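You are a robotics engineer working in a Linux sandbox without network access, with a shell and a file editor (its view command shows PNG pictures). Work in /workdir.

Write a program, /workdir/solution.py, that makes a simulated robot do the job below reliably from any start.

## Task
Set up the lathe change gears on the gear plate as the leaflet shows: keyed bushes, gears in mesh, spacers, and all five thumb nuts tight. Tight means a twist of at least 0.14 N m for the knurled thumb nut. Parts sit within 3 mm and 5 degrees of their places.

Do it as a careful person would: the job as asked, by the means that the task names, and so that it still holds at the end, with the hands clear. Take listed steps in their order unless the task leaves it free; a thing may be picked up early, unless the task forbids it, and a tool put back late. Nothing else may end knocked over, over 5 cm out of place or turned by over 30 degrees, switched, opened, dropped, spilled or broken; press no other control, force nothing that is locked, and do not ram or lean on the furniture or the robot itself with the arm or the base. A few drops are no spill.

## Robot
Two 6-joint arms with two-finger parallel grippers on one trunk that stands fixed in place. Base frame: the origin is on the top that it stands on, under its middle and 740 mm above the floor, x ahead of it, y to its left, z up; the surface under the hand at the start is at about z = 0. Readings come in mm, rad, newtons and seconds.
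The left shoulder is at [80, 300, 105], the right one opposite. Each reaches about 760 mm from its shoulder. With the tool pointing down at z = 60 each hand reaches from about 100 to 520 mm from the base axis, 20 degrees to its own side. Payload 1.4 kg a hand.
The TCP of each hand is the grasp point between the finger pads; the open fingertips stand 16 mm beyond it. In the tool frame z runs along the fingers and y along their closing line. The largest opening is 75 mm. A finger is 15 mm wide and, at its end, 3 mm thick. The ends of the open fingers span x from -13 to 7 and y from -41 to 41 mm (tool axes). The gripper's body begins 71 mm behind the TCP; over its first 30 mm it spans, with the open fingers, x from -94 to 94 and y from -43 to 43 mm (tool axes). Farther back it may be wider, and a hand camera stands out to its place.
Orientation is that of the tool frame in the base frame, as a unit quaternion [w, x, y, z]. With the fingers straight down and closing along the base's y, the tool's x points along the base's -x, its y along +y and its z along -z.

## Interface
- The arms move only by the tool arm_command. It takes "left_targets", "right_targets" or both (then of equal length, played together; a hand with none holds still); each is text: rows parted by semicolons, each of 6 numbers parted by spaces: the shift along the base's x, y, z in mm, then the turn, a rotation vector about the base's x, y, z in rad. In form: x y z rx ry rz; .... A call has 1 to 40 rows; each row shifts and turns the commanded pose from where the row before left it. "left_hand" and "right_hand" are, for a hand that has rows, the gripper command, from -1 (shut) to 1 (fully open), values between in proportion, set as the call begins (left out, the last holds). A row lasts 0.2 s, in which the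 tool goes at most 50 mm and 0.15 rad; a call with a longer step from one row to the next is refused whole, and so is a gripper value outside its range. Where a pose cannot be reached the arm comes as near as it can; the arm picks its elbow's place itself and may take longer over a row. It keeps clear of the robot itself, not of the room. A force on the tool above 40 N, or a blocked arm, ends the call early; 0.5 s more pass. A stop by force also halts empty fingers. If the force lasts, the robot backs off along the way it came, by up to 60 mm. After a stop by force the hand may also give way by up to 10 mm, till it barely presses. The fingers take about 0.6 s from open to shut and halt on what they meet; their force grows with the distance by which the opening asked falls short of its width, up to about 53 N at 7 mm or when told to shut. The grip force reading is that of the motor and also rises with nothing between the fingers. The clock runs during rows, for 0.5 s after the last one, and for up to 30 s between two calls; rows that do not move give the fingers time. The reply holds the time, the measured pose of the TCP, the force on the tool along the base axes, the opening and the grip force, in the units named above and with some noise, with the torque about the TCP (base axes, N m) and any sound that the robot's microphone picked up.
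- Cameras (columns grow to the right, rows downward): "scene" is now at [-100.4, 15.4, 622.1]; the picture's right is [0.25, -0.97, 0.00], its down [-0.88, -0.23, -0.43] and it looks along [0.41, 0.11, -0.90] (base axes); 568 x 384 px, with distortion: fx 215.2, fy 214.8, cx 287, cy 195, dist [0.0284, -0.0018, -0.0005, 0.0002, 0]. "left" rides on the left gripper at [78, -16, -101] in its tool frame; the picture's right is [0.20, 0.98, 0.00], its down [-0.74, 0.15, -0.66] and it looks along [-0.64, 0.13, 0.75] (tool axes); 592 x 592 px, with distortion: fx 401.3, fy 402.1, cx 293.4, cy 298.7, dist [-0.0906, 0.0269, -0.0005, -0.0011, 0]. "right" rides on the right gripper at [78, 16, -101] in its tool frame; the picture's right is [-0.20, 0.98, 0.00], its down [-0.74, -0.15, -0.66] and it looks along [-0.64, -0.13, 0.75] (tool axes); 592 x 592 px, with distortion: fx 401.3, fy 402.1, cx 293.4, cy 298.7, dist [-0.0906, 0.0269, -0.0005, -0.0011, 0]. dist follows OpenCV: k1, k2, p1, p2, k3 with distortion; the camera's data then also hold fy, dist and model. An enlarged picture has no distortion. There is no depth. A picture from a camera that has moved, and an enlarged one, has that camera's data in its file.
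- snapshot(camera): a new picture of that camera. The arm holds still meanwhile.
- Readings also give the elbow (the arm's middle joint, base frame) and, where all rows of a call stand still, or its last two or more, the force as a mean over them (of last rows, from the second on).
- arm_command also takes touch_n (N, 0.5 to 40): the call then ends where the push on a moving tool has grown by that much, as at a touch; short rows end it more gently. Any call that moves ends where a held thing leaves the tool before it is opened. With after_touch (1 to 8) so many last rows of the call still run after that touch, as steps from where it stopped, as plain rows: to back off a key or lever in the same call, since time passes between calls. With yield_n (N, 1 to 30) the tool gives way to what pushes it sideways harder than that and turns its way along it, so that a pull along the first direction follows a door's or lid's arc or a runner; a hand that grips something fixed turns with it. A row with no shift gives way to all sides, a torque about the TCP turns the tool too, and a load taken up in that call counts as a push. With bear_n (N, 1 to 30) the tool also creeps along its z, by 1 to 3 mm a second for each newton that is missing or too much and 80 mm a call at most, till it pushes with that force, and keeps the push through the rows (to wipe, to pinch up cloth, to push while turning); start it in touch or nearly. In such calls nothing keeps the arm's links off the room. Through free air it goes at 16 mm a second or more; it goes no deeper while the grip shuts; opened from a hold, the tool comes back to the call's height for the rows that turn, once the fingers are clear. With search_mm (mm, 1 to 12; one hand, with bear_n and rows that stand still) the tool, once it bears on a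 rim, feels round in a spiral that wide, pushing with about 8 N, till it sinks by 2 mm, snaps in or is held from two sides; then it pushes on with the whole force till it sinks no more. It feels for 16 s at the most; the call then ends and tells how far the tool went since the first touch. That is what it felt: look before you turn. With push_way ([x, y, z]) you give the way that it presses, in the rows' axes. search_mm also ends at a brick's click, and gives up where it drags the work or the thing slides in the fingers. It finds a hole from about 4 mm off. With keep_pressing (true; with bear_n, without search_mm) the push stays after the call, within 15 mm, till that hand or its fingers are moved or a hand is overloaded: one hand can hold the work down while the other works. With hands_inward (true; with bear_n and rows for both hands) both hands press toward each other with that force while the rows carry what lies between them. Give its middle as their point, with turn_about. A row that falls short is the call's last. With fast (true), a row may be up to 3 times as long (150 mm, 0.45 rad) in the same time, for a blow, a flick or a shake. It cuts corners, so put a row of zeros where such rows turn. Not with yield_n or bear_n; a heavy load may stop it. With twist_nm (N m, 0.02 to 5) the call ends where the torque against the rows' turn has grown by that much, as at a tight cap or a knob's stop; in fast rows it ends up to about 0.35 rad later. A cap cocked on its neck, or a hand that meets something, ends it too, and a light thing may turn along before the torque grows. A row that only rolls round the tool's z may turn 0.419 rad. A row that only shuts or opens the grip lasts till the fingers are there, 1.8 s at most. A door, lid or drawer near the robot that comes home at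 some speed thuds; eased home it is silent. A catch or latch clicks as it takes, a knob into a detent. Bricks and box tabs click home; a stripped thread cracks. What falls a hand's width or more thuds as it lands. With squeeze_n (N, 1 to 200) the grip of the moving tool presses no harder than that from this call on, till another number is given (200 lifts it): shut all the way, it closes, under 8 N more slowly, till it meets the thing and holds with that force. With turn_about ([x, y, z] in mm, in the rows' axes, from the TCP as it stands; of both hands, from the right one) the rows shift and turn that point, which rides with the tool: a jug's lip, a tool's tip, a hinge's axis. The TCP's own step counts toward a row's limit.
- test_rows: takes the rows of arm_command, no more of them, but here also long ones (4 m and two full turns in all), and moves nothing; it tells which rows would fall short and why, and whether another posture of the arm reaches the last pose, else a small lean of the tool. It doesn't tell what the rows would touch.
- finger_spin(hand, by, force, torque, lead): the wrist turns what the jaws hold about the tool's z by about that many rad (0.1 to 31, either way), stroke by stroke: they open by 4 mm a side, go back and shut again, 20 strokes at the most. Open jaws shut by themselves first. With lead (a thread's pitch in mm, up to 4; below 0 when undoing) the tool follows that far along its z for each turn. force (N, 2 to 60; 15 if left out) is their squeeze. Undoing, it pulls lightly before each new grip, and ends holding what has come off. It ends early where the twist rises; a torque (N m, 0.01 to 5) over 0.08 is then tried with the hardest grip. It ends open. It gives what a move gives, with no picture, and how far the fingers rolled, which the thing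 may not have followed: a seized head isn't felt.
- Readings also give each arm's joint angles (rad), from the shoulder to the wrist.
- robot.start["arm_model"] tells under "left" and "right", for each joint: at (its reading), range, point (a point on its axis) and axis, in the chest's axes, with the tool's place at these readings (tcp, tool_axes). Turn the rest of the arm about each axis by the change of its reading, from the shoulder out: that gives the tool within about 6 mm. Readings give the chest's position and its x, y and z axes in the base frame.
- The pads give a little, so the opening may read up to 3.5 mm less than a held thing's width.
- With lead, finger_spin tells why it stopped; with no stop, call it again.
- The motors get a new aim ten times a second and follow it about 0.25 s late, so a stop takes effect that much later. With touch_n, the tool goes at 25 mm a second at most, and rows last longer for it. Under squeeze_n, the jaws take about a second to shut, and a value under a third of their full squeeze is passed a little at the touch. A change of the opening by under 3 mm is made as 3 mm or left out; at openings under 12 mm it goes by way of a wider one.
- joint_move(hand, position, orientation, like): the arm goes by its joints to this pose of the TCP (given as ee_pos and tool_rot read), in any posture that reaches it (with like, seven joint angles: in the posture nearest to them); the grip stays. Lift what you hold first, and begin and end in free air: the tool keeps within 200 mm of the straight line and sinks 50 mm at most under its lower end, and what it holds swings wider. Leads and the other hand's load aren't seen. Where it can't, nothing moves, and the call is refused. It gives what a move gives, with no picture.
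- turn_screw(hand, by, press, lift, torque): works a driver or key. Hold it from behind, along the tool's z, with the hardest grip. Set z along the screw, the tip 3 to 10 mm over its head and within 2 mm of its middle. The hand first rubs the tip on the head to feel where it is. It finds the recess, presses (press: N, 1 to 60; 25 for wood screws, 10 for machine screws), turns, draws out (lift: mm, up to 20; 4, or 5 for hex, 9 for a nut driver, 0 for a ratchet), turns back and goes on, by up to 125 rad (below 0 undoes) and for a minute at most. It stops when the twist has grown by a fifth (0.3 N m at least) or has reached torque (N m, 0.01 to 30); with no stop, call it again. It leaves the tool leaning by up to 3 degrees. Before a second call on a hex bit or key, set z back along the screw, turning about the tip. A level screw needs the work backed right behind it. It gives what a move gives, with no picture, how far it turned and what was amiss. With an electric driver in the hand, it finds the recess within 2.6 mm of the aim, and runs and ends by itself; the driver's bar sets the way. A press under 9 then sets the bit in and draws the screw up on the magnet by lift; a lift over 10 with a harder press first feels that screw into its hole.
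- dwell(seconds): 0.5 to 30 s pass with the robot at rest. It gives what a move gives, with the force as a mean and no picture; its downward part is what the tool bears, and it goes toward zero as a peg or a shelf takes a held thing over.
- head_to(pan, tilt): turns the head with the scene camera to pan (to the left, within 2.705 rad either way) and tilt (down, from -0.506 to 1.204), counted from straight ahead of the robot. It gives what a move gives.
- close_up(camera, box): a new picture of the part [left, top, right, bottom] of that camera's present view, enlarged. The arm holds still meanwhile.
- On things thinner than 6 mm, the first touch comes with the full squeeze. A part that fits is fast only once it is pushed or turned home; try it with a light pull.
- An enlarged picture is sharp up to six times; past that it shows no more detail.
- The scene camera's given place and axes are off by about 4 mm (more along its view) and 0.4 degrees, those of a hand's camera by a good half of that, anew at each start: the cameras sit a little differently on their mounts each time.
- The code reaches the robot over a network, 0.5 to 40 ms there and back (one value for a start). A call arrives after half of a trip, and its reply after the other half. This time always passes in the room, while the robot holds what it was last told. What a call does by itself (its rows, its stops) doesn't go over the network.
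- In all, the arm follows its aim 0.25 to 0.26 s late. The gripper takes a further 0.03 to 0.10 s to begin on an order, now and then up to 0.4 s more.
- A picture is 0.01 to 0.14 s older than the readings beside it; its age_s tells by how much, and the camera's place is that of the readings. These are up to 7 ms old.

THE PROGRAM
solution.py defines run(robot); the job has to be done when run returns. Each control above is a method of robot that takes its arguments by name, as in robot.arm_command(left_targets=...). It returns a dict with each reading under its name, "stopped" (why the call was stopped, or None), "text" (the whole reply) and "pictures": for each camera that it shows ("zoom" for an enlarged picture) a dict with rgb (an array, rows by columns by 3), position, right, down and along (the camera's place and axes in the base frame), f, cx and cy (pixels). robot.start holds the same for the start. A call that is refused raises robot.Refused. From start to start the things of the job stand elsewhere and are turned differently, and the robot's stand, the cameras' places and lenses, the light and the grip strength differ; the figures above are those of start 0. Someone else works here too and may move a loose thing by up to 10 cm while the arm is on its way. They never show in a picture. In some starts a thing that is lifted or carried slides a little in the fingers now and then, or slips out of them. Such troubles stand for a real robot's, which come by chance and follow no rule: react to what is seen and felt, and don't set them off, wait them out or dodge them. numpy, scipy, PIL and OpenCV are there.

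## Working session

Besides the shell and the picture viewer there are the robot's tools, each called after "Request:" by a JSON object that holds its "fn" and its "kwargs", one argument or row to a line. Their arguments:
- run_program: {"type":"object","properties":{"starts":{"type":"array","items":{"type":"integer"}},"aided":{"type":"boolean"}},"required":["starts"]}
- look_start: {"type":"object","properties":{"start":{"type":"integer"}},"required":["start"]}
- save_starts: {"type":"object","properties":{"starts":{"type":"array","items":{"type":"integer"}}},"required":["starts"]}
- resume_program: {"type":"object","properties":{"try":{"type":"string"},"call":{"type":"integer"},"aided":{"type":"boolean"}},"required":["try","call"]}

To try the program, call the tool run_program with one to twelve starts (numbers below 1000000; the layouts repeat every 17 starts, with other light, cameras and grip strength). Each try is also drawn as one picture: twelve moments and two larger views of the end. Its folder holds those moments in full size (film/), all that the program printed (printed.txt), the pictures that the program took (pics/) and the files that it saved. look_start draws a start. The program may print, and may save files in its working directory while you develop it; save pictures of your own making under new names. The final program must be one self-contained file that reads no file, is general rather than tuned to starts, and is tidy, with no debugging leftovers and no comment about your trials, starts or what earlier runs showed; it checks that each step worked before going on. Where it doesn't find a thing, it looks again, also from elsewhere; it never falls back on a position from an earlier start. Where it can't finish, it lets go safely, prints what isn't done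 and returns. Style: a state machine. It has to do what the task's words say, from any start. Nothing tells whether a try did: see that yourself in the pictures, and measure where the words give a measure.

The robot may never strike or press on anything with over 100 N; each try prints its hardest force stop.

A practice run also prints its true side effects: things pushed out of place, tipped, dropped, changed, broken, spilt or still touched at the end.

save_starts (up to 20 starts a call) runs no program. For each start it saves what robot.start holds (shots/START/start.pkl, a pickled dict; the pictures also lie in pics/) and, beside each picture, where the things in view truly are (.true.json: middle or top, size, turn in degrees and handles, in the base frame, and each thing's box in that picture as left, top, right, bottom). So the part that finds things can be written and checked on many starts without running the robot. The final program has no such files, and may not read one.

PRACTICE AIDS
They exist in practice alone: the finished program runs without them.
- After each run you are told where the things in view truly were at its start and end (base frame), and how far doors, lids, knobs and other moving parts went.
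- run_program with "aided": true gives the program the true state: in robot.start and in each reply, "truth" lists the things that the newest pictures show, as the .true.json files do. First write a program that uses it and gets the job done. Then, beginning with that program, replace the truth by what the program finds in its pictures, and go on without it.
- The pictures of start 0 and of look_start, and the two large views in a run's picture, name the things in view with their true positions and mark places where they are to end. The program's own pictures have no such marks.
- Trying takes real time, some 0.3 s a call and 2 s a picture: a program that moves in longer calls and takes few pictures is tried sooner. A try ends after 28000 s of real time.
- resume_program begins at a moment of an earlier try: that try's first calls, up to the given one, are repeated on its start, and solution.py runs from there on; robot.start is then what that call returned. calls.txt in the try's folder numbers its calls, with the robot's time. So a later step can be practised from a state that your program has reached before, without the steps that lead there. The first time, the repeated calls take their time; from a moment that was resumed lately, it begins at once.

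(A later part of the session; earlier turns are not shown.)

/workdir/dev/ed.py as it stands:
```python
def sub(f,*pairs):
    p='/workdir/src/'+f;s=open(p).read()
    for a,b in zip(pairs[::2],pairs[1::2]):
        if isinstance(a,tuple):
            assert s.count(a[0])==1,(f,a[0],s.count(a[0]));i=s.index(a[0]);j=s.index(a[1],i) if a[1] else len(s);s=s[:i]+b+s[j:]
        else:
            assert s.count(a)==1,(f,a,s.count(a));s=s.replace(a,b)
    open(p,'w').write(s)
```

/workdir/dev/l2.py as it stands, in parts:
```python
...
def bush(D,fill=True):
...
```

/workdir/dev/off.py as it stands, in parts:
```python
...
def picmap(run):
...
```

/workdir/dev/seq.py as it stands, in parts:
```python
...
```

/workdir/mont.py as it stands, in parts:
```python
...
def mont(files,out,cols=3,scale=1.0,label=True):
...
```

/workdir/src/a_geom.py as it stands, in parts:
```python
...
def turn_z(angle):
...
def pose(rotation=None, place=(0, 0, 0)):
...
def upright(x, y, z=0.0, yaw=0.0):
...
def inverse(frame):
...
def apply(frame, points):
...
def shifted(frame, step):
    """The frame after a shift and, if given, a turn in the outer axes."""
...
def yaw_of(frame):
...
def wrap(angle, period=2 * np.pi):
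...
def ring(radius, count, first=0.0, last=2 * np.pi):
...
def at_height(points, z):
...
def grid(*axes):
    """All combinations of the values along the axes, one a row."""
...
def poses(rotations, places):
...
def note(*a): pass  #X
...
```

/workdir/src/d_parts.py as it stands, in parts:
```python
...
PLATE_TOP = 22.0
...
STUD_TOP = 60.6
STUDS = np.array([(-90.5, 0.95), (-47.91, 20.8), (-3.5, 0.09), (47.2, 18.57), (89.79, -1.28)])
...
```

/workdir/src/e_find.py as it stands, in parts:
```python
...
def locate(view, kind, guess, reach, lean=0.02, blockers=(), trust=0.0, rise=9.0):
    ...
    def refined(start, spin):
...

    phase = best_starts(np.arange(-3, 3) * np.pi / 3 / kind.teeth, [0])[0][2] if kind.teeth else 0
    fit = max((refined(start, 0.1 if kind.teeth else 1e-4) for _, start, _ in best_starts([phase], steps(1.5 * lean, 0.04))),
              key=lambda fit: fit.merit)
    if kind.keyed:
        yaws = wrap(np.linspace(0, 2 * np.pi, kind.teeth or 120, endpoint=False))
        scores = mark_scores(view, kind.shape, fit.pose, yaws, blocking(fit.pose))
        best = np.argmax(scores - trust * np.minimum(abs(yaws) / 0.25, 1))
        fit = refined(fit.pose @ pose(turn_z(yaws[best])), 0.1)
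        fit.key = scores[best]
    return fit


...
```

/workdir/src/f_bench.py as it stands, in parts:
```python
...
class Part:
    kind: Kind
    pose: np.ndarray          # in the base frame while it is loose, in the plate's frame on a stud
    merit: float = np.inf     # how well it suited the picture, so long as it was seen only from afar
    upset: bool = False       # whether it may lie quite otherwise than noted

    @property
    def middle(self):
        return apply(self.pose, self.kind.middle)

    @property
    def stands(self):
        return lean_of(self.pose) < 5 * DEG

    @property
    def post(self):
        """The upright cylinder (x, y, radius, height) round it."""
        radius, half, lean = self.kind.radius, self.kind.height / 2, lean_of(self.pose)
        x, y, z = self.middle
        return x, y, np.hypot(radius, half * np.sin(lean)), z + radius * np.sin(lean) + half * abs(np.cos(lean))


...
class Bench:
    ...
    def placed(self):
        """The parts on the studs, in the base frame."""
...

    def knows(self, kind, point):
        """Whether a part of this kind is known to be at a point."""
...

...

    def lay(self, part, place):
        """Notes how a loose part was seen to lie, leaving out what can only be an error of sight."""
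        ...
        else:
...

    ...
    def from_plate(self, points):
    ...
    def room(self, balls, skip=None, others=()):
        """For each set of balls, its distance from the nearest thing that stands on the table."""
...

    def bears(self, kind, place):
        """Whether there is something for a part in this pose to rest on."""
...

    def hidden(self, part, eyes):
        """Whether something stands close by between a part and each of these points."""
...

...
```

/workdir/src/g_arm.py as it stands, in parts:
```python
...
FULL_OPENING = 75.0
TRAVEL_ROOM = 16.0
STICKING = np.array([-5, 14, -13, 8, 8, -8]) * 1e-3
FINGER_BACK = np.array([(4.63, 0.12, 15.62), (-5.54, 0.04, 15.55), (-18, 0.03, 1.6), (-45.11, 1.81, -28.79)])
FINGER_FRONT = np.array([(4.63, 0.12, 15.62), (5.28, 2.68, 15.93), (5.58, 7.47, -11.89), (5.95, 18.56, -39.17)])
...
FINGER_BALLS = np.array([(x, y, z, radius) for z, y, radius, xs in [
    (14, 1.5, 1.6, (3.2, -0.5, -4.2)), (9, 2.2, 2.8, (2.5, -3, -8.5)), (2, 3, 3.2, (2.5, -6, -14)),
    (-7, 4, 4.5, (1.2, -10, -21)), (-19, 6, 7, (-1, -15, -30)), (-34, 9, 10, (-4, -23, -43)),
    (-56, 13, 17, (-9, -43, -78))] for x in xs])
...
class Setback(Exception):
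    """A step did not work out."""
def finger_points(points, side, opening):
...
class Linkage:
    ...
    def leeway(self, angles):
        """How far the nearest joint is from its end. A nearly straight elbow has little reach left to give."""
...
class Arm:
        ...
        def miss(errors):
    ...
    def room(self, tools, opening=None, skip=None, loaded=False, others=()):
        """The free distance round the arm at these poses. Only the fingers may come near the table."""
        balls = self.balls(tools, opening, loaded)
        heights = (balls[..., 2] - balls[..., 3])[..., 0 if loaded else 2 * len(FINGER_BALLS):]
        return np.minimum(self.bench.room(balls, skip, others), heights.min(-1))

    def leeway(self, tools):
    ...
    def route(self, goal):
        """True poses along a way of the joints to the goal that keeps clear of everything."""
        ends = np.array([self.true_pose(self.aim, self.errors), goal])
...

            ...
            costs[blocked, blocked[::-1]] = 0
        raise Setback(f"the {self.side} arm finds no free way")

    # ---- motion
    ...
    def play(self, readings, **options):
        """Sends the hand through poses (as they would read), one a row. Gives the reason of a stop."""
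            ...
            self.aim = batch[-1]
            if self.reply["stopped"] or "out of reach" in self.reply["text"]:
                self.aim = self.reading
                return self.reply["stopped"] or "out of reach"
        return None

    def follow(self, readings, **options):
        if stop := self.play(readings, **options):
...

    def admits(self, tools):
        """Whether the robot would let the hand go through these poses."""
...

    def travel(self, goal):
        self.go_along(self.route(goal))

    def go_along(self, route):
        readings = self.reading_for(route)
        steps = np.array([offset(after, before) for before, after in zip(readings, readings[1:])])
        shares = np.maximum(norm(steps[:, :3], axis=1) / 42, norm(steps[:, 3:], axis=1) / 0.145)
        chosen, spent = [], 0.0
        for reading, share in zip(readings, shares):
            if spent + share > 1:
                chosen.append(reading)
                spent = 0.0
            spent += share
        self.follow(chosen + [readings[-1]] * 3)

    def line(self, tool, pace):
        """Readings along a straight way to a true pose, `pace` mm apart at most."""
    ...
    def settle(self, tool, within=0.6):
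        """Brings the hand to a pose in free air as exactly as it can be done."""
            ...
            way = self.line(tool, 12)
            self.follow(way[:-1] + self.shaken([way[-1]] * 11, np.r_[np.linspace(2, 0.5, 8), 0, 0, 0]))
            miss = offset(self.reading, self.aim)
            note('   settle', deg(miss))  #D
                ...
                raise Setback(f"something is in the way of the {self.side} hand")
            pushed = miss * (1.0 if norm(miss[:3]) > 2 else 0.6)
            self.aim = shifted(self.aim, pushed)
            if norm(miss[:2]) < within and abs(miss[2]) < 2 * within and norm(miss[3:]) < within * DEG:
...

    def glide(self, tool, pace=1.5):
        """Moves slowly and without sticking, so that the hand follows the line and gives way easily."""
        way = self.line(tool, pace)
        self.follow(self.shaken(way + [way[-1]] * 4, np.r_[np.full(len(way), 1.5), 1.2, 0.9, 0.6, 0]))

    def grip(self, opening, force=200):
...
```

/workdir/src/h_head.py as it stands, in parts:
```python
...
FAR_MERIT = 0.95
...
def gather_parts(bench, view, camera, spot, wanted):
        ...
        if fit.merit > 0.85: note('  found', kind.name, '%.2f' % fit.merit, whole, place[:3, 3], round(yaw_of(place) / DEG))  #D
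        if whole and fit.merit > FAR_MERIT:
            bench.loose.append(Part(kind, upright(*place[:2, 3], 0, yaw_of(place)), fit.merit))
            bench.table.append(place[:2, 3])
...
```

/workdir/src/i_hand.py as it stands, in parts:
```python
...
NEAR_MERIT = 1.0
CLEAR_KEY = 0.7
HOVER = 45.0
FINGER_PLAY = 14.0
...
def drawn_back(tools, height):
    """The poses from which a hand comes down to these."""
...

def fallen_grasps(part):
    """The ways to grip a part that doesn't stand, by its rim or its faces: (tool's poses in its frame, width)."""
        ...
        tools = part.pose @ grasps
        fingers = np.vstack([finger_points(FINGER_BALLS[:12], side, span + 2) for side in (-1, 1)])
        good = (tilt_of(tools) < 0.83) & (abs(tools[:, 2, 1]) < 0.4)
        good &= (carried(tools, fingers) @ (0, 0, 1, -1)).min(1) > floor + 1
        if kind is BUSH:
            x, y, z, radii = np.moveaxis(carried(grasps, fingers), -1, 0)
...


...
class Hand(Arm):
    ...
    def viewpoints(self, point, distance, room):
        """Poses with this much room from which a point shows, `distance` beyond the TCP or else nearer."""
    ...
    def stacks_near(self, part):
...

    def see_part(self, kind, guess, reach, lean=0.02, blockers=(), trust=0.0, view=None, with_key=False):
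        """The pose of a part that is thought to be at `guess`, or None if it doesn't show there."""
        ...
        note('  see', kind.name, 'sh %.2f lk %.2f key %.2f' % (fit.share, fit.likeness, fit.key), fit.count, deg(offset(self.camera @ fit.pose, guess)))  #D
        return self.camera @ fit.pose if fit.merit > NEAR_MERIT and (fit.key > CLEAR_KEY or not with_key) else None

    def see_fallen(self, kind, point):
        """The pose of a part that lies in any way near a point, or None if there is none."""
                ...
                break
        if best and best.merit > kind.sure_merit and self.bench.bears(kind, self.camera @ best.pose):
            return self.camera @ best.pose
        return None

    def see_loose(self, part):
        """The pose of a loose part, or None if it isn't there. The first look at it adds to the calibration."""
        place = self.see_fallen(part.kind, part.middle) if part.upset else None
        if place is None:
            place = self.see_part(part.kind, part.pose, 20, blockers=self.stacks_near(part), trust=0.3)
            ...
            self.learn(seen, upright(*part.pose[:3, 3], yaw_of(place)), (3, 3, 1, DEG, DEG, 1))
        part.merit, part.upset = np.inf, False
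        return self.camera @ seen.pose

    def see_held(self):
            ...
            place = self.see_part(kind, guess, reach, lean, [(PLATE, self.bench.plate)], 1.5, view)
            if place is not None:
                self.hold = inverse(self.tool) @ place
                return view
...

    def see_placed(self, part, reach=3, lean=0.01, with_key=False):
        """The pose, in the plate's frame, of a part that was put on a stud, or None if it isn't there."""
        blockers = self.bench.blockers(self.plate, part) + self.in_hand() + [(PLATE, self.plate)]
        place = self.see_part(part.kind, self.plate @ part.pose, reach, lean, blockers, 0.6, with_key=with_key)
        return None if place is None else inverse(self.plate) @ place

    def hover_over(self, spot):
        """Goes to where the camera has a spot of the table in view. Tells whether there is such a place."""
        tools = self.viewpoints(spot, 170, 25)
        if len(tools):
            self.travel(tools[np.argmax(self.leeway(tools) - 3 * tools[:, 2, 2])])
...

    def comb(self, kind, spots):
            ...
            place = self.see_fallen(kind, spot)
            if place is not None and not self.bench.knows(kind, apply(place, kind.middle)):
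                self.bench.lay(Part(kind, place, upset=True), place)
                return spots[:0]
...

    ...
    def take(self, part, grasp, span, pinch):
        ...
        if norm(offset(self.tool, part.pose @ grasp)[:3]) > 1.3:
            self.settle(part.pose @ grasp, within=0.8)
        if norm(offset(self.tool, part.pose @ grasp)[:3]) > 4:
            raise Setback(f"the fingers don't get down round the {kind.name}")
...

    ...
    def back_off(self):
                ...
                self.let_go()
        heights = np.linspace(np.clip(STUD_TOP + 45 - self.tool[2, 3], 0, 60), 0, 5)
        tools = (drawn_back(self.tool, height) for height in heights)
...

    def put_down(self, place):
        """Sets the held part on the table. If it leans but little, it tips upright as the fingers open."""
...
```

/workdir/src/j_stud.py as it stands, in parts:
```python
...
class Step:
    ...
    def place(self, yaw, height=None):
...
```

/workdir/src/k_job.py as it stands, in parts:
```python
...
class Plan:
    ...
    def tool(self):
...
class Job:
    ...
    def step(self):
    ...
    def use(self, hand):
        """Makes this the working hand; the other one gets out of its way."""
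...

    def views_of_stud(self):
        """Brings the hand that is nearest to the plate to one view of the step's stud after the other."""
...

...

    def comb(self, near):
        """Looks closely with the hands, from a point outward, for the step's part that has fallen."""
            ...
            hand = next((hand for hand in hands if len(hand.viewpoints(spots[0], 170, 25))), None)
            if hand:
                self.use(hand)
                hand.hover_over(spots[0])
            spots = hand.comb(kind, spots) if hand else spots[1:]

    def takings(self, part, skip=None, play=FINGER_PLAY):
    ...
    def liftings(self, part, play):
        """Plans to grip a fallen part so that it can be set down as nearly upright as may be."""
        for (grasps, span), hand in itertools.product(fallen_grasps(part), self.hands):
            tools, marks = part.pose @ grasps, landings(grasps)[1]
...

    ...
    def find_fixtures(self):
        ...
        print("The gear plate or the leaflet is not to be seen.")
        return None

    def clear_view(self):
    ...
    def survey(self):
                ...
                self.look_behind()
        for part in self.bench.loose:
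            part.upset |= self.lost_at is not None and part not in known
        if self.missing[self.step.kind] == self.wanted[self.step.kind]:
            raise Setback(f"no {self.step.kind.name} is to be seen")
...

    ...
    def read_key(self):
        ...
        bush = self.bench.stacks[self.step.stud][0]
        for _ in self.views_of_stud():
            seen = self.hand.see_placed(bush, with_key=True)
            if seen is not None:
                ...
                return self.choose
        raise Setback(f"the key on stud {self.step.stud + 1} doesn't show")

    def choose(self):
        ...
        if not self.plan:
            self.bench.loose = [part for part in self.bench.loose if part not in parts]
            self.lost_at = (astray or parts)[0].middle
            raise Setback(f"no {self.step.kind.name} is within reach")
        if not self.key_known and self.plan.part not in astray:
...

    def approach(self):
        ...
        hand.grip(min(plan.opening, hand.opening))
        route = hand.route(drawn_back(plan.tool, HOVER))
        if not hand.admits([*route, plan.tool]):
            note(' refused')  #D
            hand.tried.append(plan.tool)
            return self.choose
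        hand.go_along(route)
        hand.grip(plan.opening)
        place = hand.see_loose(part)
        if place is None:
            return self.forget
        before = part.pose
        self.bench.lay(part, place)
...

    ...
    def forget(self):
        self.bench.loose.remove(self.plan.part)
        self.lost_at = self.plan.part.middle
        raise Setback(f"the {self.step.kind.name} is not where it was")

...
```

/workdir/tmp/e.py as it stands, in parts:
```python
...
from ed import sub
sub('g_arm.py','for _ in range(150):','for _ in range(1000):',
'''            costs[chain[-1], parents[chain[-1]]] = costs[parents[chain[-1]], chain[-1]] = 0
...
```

View /workdir/tmp/m.png

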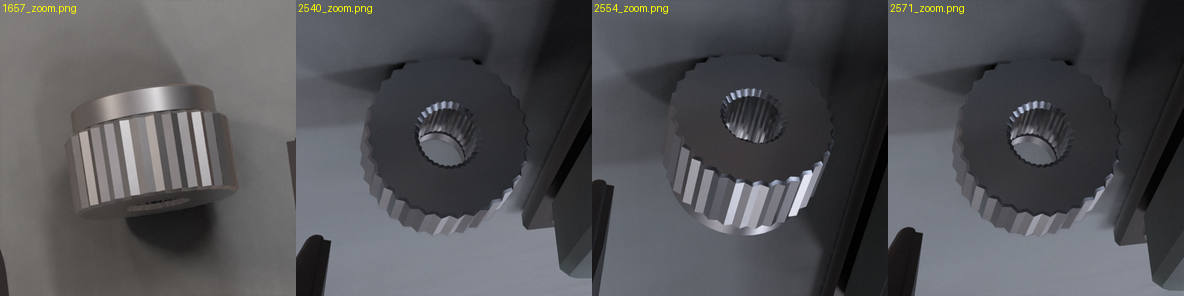

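```bash
cd /workdir; ./lf 030_start66 1570 1625 | grep -v "settle\| plate \|== \|! arm" | sed 's/stopped in row.*measured one/STOP/' | cut -c1-120 | head -36; echo; ./lf 030_start73 1990 2700 | grep "DROP\|SETB\|choice\|aside \[\|PLACED\|refused\|gripped\|at grasp" | cut -c1-125 | head -50
```

```text
[1570 2484s] at grasp [0.02 -0.58 0.96 -0.08 0.14 0.03]
[1571 2485s] gripped 22.6 49.9
[1573 2487s] see nut sh 0.84 lk 0.42 key 0.00 160 [-0.62 0.85 -1.13 0.34 -0.08 0.18]
[1576 2496s] DROPPED [309.58 114.68 85.58] 1
[1579 2498s] TRUTH [([314.0, 208.0, 57.0], 0), ([293.0, 163.0, 57.0], 0), ([294.0, 250.0, 57.0], 0)]
[1579 2498s] SETBACK injected drop
[1585 2503s] see nut sh 0.96 lk 0.69 key 0.00 214 [-0.29 -0.39 8.53 0.19 -0.21 -0.09]
[1585 2503s] PLACED nut on stud 4 [0.38 -0.27 8.54 0.21 0.19 -0.09]
[1594 2516s] see nut sh 0.61 lk 0.27 key 0.00 213 [-1.86 -1.85 -3.76 -0.44 0.8 2.75]
[1594 2516s] SETBACK the nut on stud 4 is gone
[1600 2523s] see nut sh 0.95 lk 0.69 key 0.00 218 [-0.38 -0.5 8.65 0.18 -0.21 -0.08]
[1600 2523s] PLACED nut on stud 4 [0.47 -0.37 8.65 0.21 0.19 -0.08]
[1609 2536s] see nut sh 0.94 lk 0.62 key 0.00 206 [-0.7 -0.03 -0.62 0.03 -0.04 -4.44]
[1609 2536s] nut at [0.03 -0.7 57.23]
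[1610 2537s] gripped 22.6 50.0
[1612 2545s] stroke None 3.58 h 56.3 tq 0.130 22.6 [-0.56 -1. 0.99 0.12 0.71 0. ]
[1620 2561s] see nut sh 0.92 lk 0.61 key 0.00 212 [-0.88 -0.89 0.32 0.08 -0.22 -5.89]
[1620 2561s] nut at [0.89 -0.88 56.6 ]
[1621 2562s] gripped 21.7 49.6
[1623 2570s] stroke None 3.59 h 55.9 tq 0.110 21.5 [-0.74 -1.01 0.59 0.15 0.96 0. ]

[1998 2936s] choice left 5.9 3 None [231.87 287.52 31.99] [-0.94 -0.5 2.47 1.22 0.6 1.48] tilt 0.60 lean 20 26.0 30.0
[2005 2958s] choice left 6.8 1 None [244.61 301.43 52.22] [0. -0.11 1.94 1.34 0. 0.01] tilt 0.03 lean 9 24 38.0
[2010 2966s] choice left 3.0 1 None [234.63 299.34 66.91] [-0.01 -0.17 1.93 1.41 0. 0.04] tilt 0.03 lean 9 24 38.0
[2015 2969s] choice left 3.9 0 None [242.03 300.36 57.28] [0.17 -0.22 2. 1.36 0. -0.79] tilt 0.00 lean 0 24 38.0
[2027 2987s] at grasp [0.2 0.54 0.44 -0.07 -0.11 -0.03]
[2028 2988s] gripped 22.0 59.0
[2029 2990s] SETBACK the left arm did not get through: stopped in row 6 (left hand): the force on the tool passed its limit a
[2253 3238s] choice right 3.9 1 None [150.1 -0.9 12.07] [1.52 -0.13 2.3 0.36 -0.56 0.65] tilt 0.81 lean 89 24 38.0
[2266 3268s] at grasp [-0.67 0.89 0.63 0.18 0.13 0.04]
[2267 3269s] gripped 21.2 59.2
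[2268 3271s] aside [140. 0. 1.12] 6 0.6499999999999999
[2275 3289s] choice left 3.5 0 None [140. -0. 7.5] [-1.17 0.22 1.77 1.15 -0. -1.56] tilt 0.00 lean 0 24 38.0
[2289 3319s] at grasp [0.6 -0.26 -0.11 0.14 0.03 0.1 ]
[2290 3320s] gripped 22.7 58.8
[2310 3357s] gripped 21.2 59.3
[2318 3374s] gripped 22.7 59.0
[2327 3394s] gripped 21.2 59.0
[2336 3414s] gripped 22.7 58.9
[2344 3432s] gripped 21.2 59.3
[2352 3449s] gripped 22.7 59.2
[2360 3466s] gripped 21.2 58.9
[2369 3485s] gripped 22.7 58.9
[2378 3505s] gripped 21.2 59.3
[2389 3531s] gripped 22.7 58.8
[2400 3548s] PLACED nut on stud 4 [-0.25 -0.36 1.2 -0.02 -0.16 0.49]
[2400 3548s] choice left 5.4 0 None [79.68 -157.23 7.5 ] [-1.44 0.71 1.04 1.39 0. -1.94] tilt 0.00 lean 0 24 38.0
[2413 3568s] SETBACK the left arm did not get through: out of reach
[2415 3574s] choice right 6.0 1 None [78.95 -158.05 8.6 ] [1.29 -0.28 2.25 1.17 -0. 0.51] tilt 0.00 lean 0 24 38.0
[2430 3608s] at grasp [-0.43 -0.23 0.16 -0.15 0.04 0.03]
[2431 3609s] gripped 22.3 59.0
[2432 3611s] aside [140. 0. 0.] 0 0.0
[2439 3628s] choice left 3.4 0 None [140. 0. 7.5] [-1.17 0.22 1.77 1.15 0. -1.56] tilt 0.00 lean 0 24 38.0
[2451 3653s] at grasp [0.24 0.3 -0.12 0.03 0.02 -0.1 ]
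[2452 3654s] gripped 22.7 59.2
[2453 3656s] SETBACK the nut slipped out
[2464 3678s] choice left 3.2 0 None [134.6 0.68 7.5 ] [-1.31 0.37 1.57 1.2 0. -0.13] tilt 0.00 lean 0 24 38.0
[2471 3687s] choice left 3.2 0 None [133.94 0.05 7.71] [-1.29 0.37 1.57 1.2 0. -0.27] tilt 0.00 lean 0 24 38.0
[2481 3702s] at grasp [0.31 -0.27 -0.8 0.05 -0.05 0.37]
[2482 3703s] gripped 22.3 59.3
[2487 3711s] DROPPED [204.68 65.69 71.91] 0
[2490 3713s] SETBACK injected drop
[2501 3734s] choice left 2.7 3 None [208.25 65.65 7.5 ] [-0.99 0.26 1.71 1.17 0. -0.12] tilt 0.00 lean 0 24.0 28.0
[2513 3763s] at grasp [0.99 -0.14 0.78 -0.3 0.08 -0.15]
[2514 3764s] gripped 22.3 59.5
[2515 3766s] aside [300. 480. 0.] 0 0.0
[2523 3788s] choice left 3.1 0 None [300. 480. 7.5] [0.79 0.18 1.83 1.14 0. -1.61] tilt 0.00 lean 0 24 38.0
[2530 3791s] choice left 3.1 0 None [302.44 480.59 7.55] [0.78 0.18 1.82 1.14 0. -1.61] tilt 0.00 lean 0 24 38.0
[2544 3817s] at grasp [0.37 0.49 -0.43 0.04 0.02 -0.16]
[2545 3818s] gripped 22.3 59.3
[2550 3826s] DROPPED [324.21 254.39 73.69] 0
```

```bash
cd /workdir/dev; cat > e_.py <<'E'
from ed import sub
sub('g_arm.py',
"TRAVEL_ROOM = 16.0\n","TRAVEL_ROOM = 16.0\nOUT_OF_REACH = \"out of reach\"\n",
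"""Only the fingers may come near the table.\"\"\"
        balls = self.balls(tools, opening, loaded)
        heights = (balls[..., 2] - balls[..., 3])[..., 0 if loaded else 2 * len(FINGER_BALLS):]
""",
"""Only the fingertips may come near the table.\"\"\"
        balls = self.balls(tools, opening, loaded)
        heights = np.where(loaded | (balls[..., 3] > 12), balls[..., 2] - balls[..., 3], np.inf)
""",
'''that keeps clear of everything."""''','''that keeps clear of everything, or None."""''',
"""        raise Setback(f"the {self.side} arm finds no free way")
""","        return None\n",
"""or "out of reach" in self.reply["text"]:
                self.aim = self.reading
                return self.reply["stopped"] or "out of reach"
""","""or OUT_OF_REACH in self.reply["text"]:
                self.aim = self.reading
                return self.reply["stopped"] or OUT_OF_REACH
""",
('    def follow(self, readings, **options):','    def admits'),
'''    def follow(self, readings, or_else=None):
        """As `play`, but a stop is a setback. If a pose is out of reach, the hand may go straight to another."""
        stop = self.play(readings)
        if stop == OUT_OF_REACH and or_else is not None:
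            stop = self.play(self.line(or_else, 3))
        if stop:
            raise Setback(f"the {self.side} arm did not get through: {stop}")

''',
'''    def travel(self, goal):
        self.go_along(self.route(goal))
''',
'''    def travel(self, goal):
        route = self.route(goal)
        if route is None:
            raise Setback(f"the {self.side} arm finds no free way")
        self.go_along(route)

    def try_travel(self, goal, *onward):
        """Travels only if the robot admits the whole way and the onward poses. Tells whether it did."""
        route = self.route(goal)
        possible = route is not None and self.admits([*route, *onward])
        if possible:
            self.go_along(route)
        return possible
''',
"""np.r_[np.linspace(2, 0.5, 8), 0, 0, 0]))
""","""np.r_[np.linspace(2, 0.5, 8), 0, 0, 0]), tool)
""",
"""            pushed = miss * (1.0 if norm(miss[:3]) > 2 else 0.6)
""","""            pushed = miss * (1.0 if norm(miss[:3]) > 2 and pushed[:3] @ miss[:3] >= 0 else 0.55)
""",
"""1.2, 0.9, 0.6, 0]))""","""1.2, 0.9, 0.6, 0]), tool)""")
sub('e_find.py',
"""        fit = refined(fit.pose @ pose(turn_z(yaws[best])), 0.1)
""","""        fit = refined(fit.pose @ pose(turn_z(yaws[best])), 0.1 if kind.teeth or scores[best] > 0.3 else 1e-4)
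""")
sub('f_bench.py',
('    def knows(self, kind, point):','    def lay('),
'''    def stack_under(self, part):
        """The parts on the stud over which a loose part is, or None if it is over none."""
        gaps = norm(STUDS - apply(inverse(self.plate), part.middle)[:2], axis=1)
        return self.stacks[gaps.argmin()] if gaps.min() < 9 else None

    def over_stud(self, part):
        return self.stack_under(part) is not None

''',
('    def bears(self, kind, place):','    def hidden('),
'''    def could_lie(self, part, skip=None):
        """Whether a loose part could be so: on something, not in it, and not where another is known to be."""
        if any(other.kind is part.kind and other is not skip and norm(other.middle - part.middle) < 14
               for other in self.loose + self.placed()):
            return False
        if self.over_stud(part):
            return part.middle[2] > max([PLATE_TOP] + [other.post[3] for other in self.stack_under(part)[1:]]) + 2
        outline = part.kind.outline(part.pose)
        lowest = outline[:, 2].min()
        borne = lowest > -14 and min(lowest, self.room(at_height(outline, 0), skip)) < 8
        return borne and self.room(at_height([part.middle], 0), skip) > 0

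''')
sub('h_head.py',
"        if whole and fit.merit > FAR_MERIT:\n",
"        if whole and fit.merit > FAR_MERIT and bench.from_plate(place[:3, 3] * (1, 1, 0)) > 5:\n")
sub('i_hand.py',
"CLEAR_KEY = 0.7\n","",
"trust=0.0, view=None, with_key=False):","trust=0.0, view=None, key=-np.inf):",
"if fit.merit > NEAR_MERIT and (fit.key > CLEAR_KEY or not with_key) else None","if fit.merit > NEAR_MERIT and fit.key > key else None",
"lean=0.01, with_key=False):","lean=0.01, key=-np.inf):",
"0.6, with_key=with_key)","0.6, key=key)",
"def fallen_grasps(part):","def fallen_grasps(part, play):",
"""        fingers = np.vstack([finger_points(FINGER_BALLS[:12], side, span + 2) for side in (-1, 1)])
""","""        fingers = np.vstack([finger_points(FINGER_BALLS[:12], side, span + gap) for side, gap in grid([-1, 1], [2, play])])
""",
"> floor + 1\n","> floor + 1.5\n",
"    def see_fallen(self, kind, point):","    def see_fallen(self, kind, point, skip=None):",
"""        if best and best.merit > kind.sure_merit and self.bench.bears(kind, self.camera @ best.pose):
            return self.camera @ best.pose
        return None
""","""        if best and best.merit > kind.sure_merit and self.bench.could_lie(Part(kind, self.camera @ best.pose), skip):
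            return self.camera @ best.pose
        return None
""",
"""        place = self.see_fallen(part.kind, part.middle) if part.upset else None
""","""        place = self.see_fallen(part.kind, part.middle, part) if part.upset else None
""",
"""        if place is None:
            return None if part.upset else self.see_fallen(part.kind, part.middle)
""","""        if place is None or self.stacks_near(part) and not self.bench.could_lie(Part(part.kind, place), part):
            return None if part.upset else self.see_fallen(part.kind, part.middle, part)
""",
("        tools = self.viewpoints(spot, 170, 25)\n","    def comb("),
"""        tools = sorted(self.viewpoints(spot, 170, 25), key=lambda tool: 3 * tool[2, 2] - self.leeway(tool))
        arrived = any(self.try_travel(tool) for tool in tools[:12:4])
        if arrived:
            self.grip(FULL_OPENING)
        return arrived

""",
"            if place is not None and not self.bench.knows(kind, apply(place, kind.middle)):\n",
"            if place is not None:\n",
("        heights = np.linspace(np.clip(STUD_TOP + 45","    def put_down"),
"""        rise = np.clip(STUD_TOP + 45 - self.tool[2, 3], 0, 60)
        tools = [drawn_back(self.tool, share * rise) for share in (1, 0.7, 0.4)]
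        tools += [shifted(self.tool, way) for way in at_height(ring(8, 6), rise)]
        self.glide(next((tool for tool in tools if self.leeway(tool) > 0 and self.admits([tool])), self.tool), 3)

""")
sub('k_job.py',
"fallen_grasps(part), self.hands)","fallen_grasps(part, play), self.hands)",
"""            if hand:
                self.use(hand)
                hand.hover_over(spots[0])
            spots = hand.comb(kind, spots) if hand else spots[1:]
""","""            if hand:
                self.use(hand)
            spots = hand.comb(kind, spots) if hand and hand.hover_over(spots[0]) else spots[1:]
""",
("        for _ in self.views_of_stud():\n","        raise Setback(f\"the key on stud"),
"""        for clearness in (1.3, 0.8):
            for _ in self.views_of_stud():
                seen = self.hand.see_placed(bush, key=clearness)
                if seen is not None:
                    note(' key', wrap(yaw_of(seen) - yaw_of(bush.pose)) / DEG, wrap(yaw_of(seen) - yaw_of(self.bench.stacks[self.step.stud][-1].pose)) / DEG)  #D
                    bush.pose, self.key_known = upright(*bush.pose[:3, 3], yaw_of(seen)), True
                    return self.choose
""",
"""        route = hand.route(drawn_back(plan.tool, HOVER))
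        if not hand.admits([*route, plan.tool]):
""","""        if not hand.try_travel(drawn_back(plan.tool, HOVER), plan.tool):
""",
"        hand.go_along(route)\n","",
"""        self.bench.loose.remove(self.plan.part)
        self.lost_at = self.plan.part.middle
""","""        self.lose(self.plan.part)
""",
"""            self.bench.loose = [part for part in self.bench.loose if part not in parts]
            self.lost_at = (astray or parts)[0].middle
""","""            for part in sorted(parts, key=astray.count):
                self.lose(part)
""",
'''    def views_of_stud(self):''',
'''    def lose(self, part):
        """Strikes a part from the loose ones. It will be sought round its place, unless that was a mere surmise."""
        self.bench.loose.remove(part)
        if part not in self.surmised:
            self.lost_at = part.middle

    def views_of_stud(self):''',
"""        for part in self.bench.loose:
            part.upset |= self.lost_at is not None and part not in known
""","""        if self.lost_at is not None:
            for part in set(self.bench.loose) - set(known):
                part.upset = part.surmised = True
""",
"        if part not in self.surmised:\n","        if not part.surmised:\n")
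sub('f_bench.py',
"    upset: bool = False       # whether it may lie quite otherwise than noted\n",
"    upset: bool = False       # whether it may lie quite otherwise than noted\n    surmised: bool = False    # whether it turned up in a search for a lost part and has had no second look\n")
sub('i_hand.py',"        part.merit, part.upset = np.inf, False\n","        part.merit, part.upset, part.surmised = np.inf, False, False\n")
E
python e_.py; grep -n "key" ../src/c_vision.py; grep -n "follow(" ../src/*.py | cut -c1-150; (python seq.py 0 1 2 3 4 5 6 7 8 > ../tmp/s1.txt 2>&1 & python seq.py 9 10 11 12 13 14 15 16 > ../tmp/s2.txt 2>&1; wait); cat ../tmp/s1.txt ../tmp/s2.txt | grep -v absent | grep "FAIL\|rror\|room [0-3] "
```

```text
125:    key: float = 0.0          # how clearly its key or keyway shows
212:    """How well the key or keyway suits the picture with the part turned by each yaw."""
../src/g_arm.py:264:    def follow(self, readings, or_else=None):
../src/g_arm.py:301:        self.follow(chosen + [readings[-1]] * 3)
../src/g_arm.py:318:        self.follow(self.line(tool, pace))
../src/g_arm.py:325:            self.follow(way[:-1] + self.shaken([way[-1]] * 11, np.r_[np.linspace(2, 0.5, 8), 0, 0, 0]), tool)
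../src/g_arm.py:339:        self.follow(self.shaken(way + [way[-1]] * 4, np.r_[np.full(len(way), 1.5), 1.2, 0.9, 0.6, 0]), tool)
../src/j_stud.py:120:        self.hand.follow(self.hand.shaken(self.hand.reading_for(np.array(tools)), 1.5 * (phases < 6.2)))
  5 gear 26 on stud 3 [101. 436.] 4.9 left tilt 0.00 room 2 14.0 None
  5 spacer on stud 5 [169. 216.] 9.4 left tilt 0.60 room 1 5.9999999999999964 None
  7 gear 26 on stud 3 [ 109. -151.] 5.2 right tilt 0.15 room 2 14.0 None
  9 keyed bush on stud 5 [-105.   31.] 7.9 left tilt 0.60 room 3 14.0 None
  11 keyed bush on stud 5 [103. 192.] 11.3 left tilt 0.45 room 2 14.0 None
  13 spacer on stud 5 [   7. -187.] 8.2 right tilt 0.45 room 3 13.999999999999996 None
  15 keyed bush on stud 5 [220.  33.] 8.9 right tilt 0.82 room 1 6.0 None
```

```bash
cd /workdir; python - <<'E'
import glob,re
for f in sorted(glob.glob('runs/0[23]*/log.txt')):
    st=None;last=''
    for l in open(f):
        if '== ' in l: st=' '.join(l.split('== ')[1].split()[:3])
        if 'SETBACK' in l and ('left the tool' in l or 'slipped' in l or 'in the fingers' in l): print(f[5:16],l.split()[0],st,re.sub(r'.*SETBACK|the \w+ arm did not get through: |; the comm.*','',l.strip())[:50])
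E
cd dev; cat > e_.py <<'E'
from ed import sub
sub('i_hand.py',"            self.settle(part.pose @ grasp, within=0.8)\n","            with suppress(Setback):\n                self.settle(part.pose @ grasp, within=0.8)\n")
E
python e_.py; cd ..; ./lf 030_start73 395 545 | grep "SETB\|choice\|aside \[\|PLACED\|refused\|gripped\| key [-0-9.]* [-0-9.]*$" | cut -c1-125; ./lf 030_start55 300 585 | grep "SETB\|choice\|aside \[\|PLACED\|refused\|gripped\| key [-0-9.]* [-0-9.]*$" | cut -c1-125
```

```text
024_start17 [212 screw_down thumb nut  stopped in row 4 (left hand): the held thing left
025_start19 [1268 take thumb nut  stopped in row 6 (right hand): the held thing lef
025_start21 [405 take gear 22  the gear 22 doesn't show in the fingers
025_start21 [1254 put_on thumb nut  stopped in row 6 (left hand): the held thing left
025_start33 [1209 take thumb nut  stopped in row 6 (left hand): the held thing left
026_start19 [186 take thumb nut  stopped in row 5 (right hand): the held thing lef
026_start19 [210 take thumb nut  the thumb nut doesn't show in the fingers
026_start19 [448 take keyed bush  stopped in row 5 (right hand): the held thing lef
028_start36 [1469 take thumb nut  stopped in row 7 (right hand): the held thing lef
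028_start49 [1315 take thumb nut  stopped in row 6 (left hand): the held thing left
029_start40 [334 put_on gear 24  stopped in row 6 (left hand): the held thing left
030_start55 [858 take thumb nut  stopped in row 6 (left hand): the held thing left
030_start55 [2384 take thumb nut  stopped in row 6 (left hand): the held thing left
030_start57 [470 put_on gear 22  stopped in row 7 (left hand): the held thing left
030_start57 [1432 take thumb nut  stopped in row 6 (right hand): the held thing lef
030_start73 [424 take gear 24  stopped in row 6 (left hand): the held thing left
030_start73 [1685 put_on thumb nut  stopped in row 5 (left hand): the held thing left
030_start73 [1805 take thumb nut  stopped in row 7 (right hand): the held thing lef
030_start73 [2453 take thumb nut  the thumb nut slipped out
[406 576s] PLACED bush on stud 5 [-0.09 -0.07 0.53 -0.38 0.1 -0.14]
[412 593s] key -54.802611640857386 -54.802611640857386
[412 593s] choice left 3.8 0 None [442.09 494.84 5.5 ] [0.55 0.78 0.92 1.44 0. -0.85] tilt 0.00 lean 0 52 66.0
[423 609s] gripped 50.8 58.6
[424 612s] SETBACK the left arm did not get through: stopped in row 6 (left hand): the held thing left the tool; the commande
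[505 705s] SETBACK the right arm did not get through: out of reach
[537 736s] key -22.83860988570298 -22.83860988570298
[537 736s] choice left 4.0 0 None [441.85 495.31 5.5 ] [0.57 0.7 1.07 1.37 0. -1.34] tilt 0.00 lean 0 52 66.0
[314 478s] PLACED gear 24 on stud 3 [-0.43 -0.2 0.27 -0.03 0.14 -0.2 ]
[318 485s] key -1.8897323516202875 -1.8897323516202875
[318 485s] choice left 7.6 0 None [571.87 355.62 5.5 ] [0.11 0.92 0.67 1.26 0.01 -0.03] tilt 0.30 lean 0 54 68.0
[331 504s] gripped 52.5 55.9
[358 544s] PLACED gear 25 on stud 2 [0.13 -0.2 0.1 -0.03 -0.01 0.26]
[362 548s] key 1.6390504314651009 1.6390504314651009
[362 548s] choice left 25.3 1 [-100. 0. 0.] [753.48 368.15 5.5 ] [0.1 1.08 0.66 0.47 -0.27 1.77] tilt 0.95 lean 0 0 56.0
[367 555s] choice left 24.1 1 [-100. 0. 0.] [745.83 366.3 5.28] [0.1 1.08 0.63 0.55 -0.26 1.78] tilt 0.90 lean 0 0 56.0
[380 578s] choice left 8.8 1 None [646.43 364.56 5.33] [0.1 0.82 0.99 0.62 0.05 -0.06] tilt 0.72 lean 0 48 62.0
[386 584s] SETBACK the gear 22 is not where it was
[394 606s] key -0.023651645730468143 -0.023651645730468143
[394 606s] choice left 10.4 1 None [698.2 360.3 5.5] [0.11 0.98 0.75 0.6 -0.09 0.09] tilt 0.82 lean 0 48 62.0
[400 612s] choice left 10.2 1 None [690.39 358.27 5.37] [0.11 1.05 0.56 0.82 -0.08 0.09] tilt 0.72 lean 0 48 62.0
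[405 618s] choice left 10.7 1 None [691.11 356.54 5.61] [0.01 1.02 0.65 0.73 0.39 -0.39] tilt 0.82 lean 0 48 62.0
[421 644s] gripped 46.6 56.8
[422 646s] aside [140. 20. 1.23] 4 0.7500000000000009
[430 668s] choice left 3.2 0 None [140. 20. 5.5] [-1.3 0.31 1.65 1.17 -0. 0.06] tilt 0.00 lean 0 48 62.0
[435 672s] choice left 3.3 0 None [143.89 12.52 6.63] [-1.29 0.34 1.61 1.19 -0. 0.05] tilt 0.00 lean 0 48 62.0
[448 689s] gripped 46.6 56.4
[483 749s] PLACED gear 22 on stud 1 [-0.48 0.18 -0.02 0.31 -0.24 0.02]
[487 753s] key 0.9453488729882363 0.9453488729882363
[487 753s] choice left 22.4 1 [-86.6 -50. 0. ] [695.58 537.33 5.5 ] [0.35 1.06 0.63 0.62 -0.25 1.79] tilt 0.85 lean 0 0 56.0
[492 760s] choice left 21.4 1 [-86.6 -50. 0. ] [688.43 534.08 6.13] [0.35 1.07 0.59 0.71 -0.24 1.81] tilt 0.80 lean 0 0 56.0
[508 794s] choice left 8.2 1 None [601.92 483.17 6.09] [0.33 0.84 0.88 0.82 -0.02 0.03] tilt 0.60 lean 0 58 72.0
[513 799s] choice left 8.4 1 None [609.22 487.94 6.37] [0.33 0.88 0.81 0.85 0.01 -0.01] tilt 0.60 lean 0 58 72.0
[526 818s] gripped 56.6 56.5
[527 820s] aside [140. 20. 0.] 0 0.6000000000000005
[534 838s] choice left 3.0 0 None [140. 20. 5.5] [-1.23 0.3 1.68 1.17 0. -0.44] tilt 0.00 lean 0 58 72.0
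[539 842s] choice left 3.0 0 None [142.54 13.64 7.03] [-1.23 0.32 1.64 1.18 0. -0.45] tilt 0.00 lean 0 58 72.0
[550 855s] gripped 56.6 56.0
[573 890s] PLACED gear 27 on stud 5 [-0.12 0.52 0.15 -0.03 0.13 0.19]
[577 896s] key 60.428795351884865 60.428795351884865
[577 896s] choice left 5.6 0 None [430.47 535.98 5.5 ] [0.56 0.72 1. 1.26 -0.02 0.14] tilt 0.15 lean 0 44 58.0
```

```bash
cd /workdir; python - <<'E'
import sys;sys.path.insert(0,'/workdir/dev');import os;os.chdir('dev')
from off import *
m=picmap('030_start73');n=picmap('030_start55');os.system('python mont.py tmp/m.png 3 0.6 '+' '.join([m[k] for k in (412,537)]+[n[577]]))
E
./lf 030_start73 0 412 | grep -B1 "PLACED bush" | cut -c1-100;./lf 030_start55 0 300 | grep -B1 "PLACED bush on stud 4" | cut -c1-100
```

```text
[206 234s] see bush sh 0.97 lk 0.85 key 2.97 280 [-0.36 -0.15 0.52 -0.13 -0.36 0.26]
[206 234s] PLACED bush on stud 1 [0.15 -0.36 0.51 0.36 -0.13 0.26]
--
[246 301s] see bush sh 0.93 lk 0.84 key 2.94 280 [0.07 -0.11 0.48 -0.03 -0.39 0.7 ]
[246 301s] PLACED bush on stud 2 [0.11 0.07 0.48 0.39 -0.03 0.7 ]
--
[295 378s] see bush sh 0.87 lk 0.81 key 0.39 258 [0.2 -0.2 0.44 -0.2 -0.21 65.98]
[295 378s] PLACED bush on stud 3 [0.2 0.2 0.44 0.32 -0.36 65.97]
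--
[364 504s] see bush sh 0.93 lk 0.86 key 3.03 275 [0.15 -0.08 0.39 0.22 -0.34 0.3 ]
[364 504s] PLACED bush on stud 4 [0.08 0.15 0.39 0.34 0.22 0.3 ]
--
[406 576s] see bush sh 0.95 lk 0.82 key 2.61 279 [-0.07 0.09 0.53 0.1 0.38 -0.14]
[406 576s] PLACED bush on stud 5 [-0.09 -0.07 0.53 -0.38 0.1 -0.14]
[208 311s] see bush sh 0.90 lk 0.84 key 0.19 263 [-0.09 -0.16 0.27 0.29 -0.03 -9.31]
[208 311s] PLACED bush on stud 4 [0.17 0.04 0.27 -0.16 0.23 -9.32]
```

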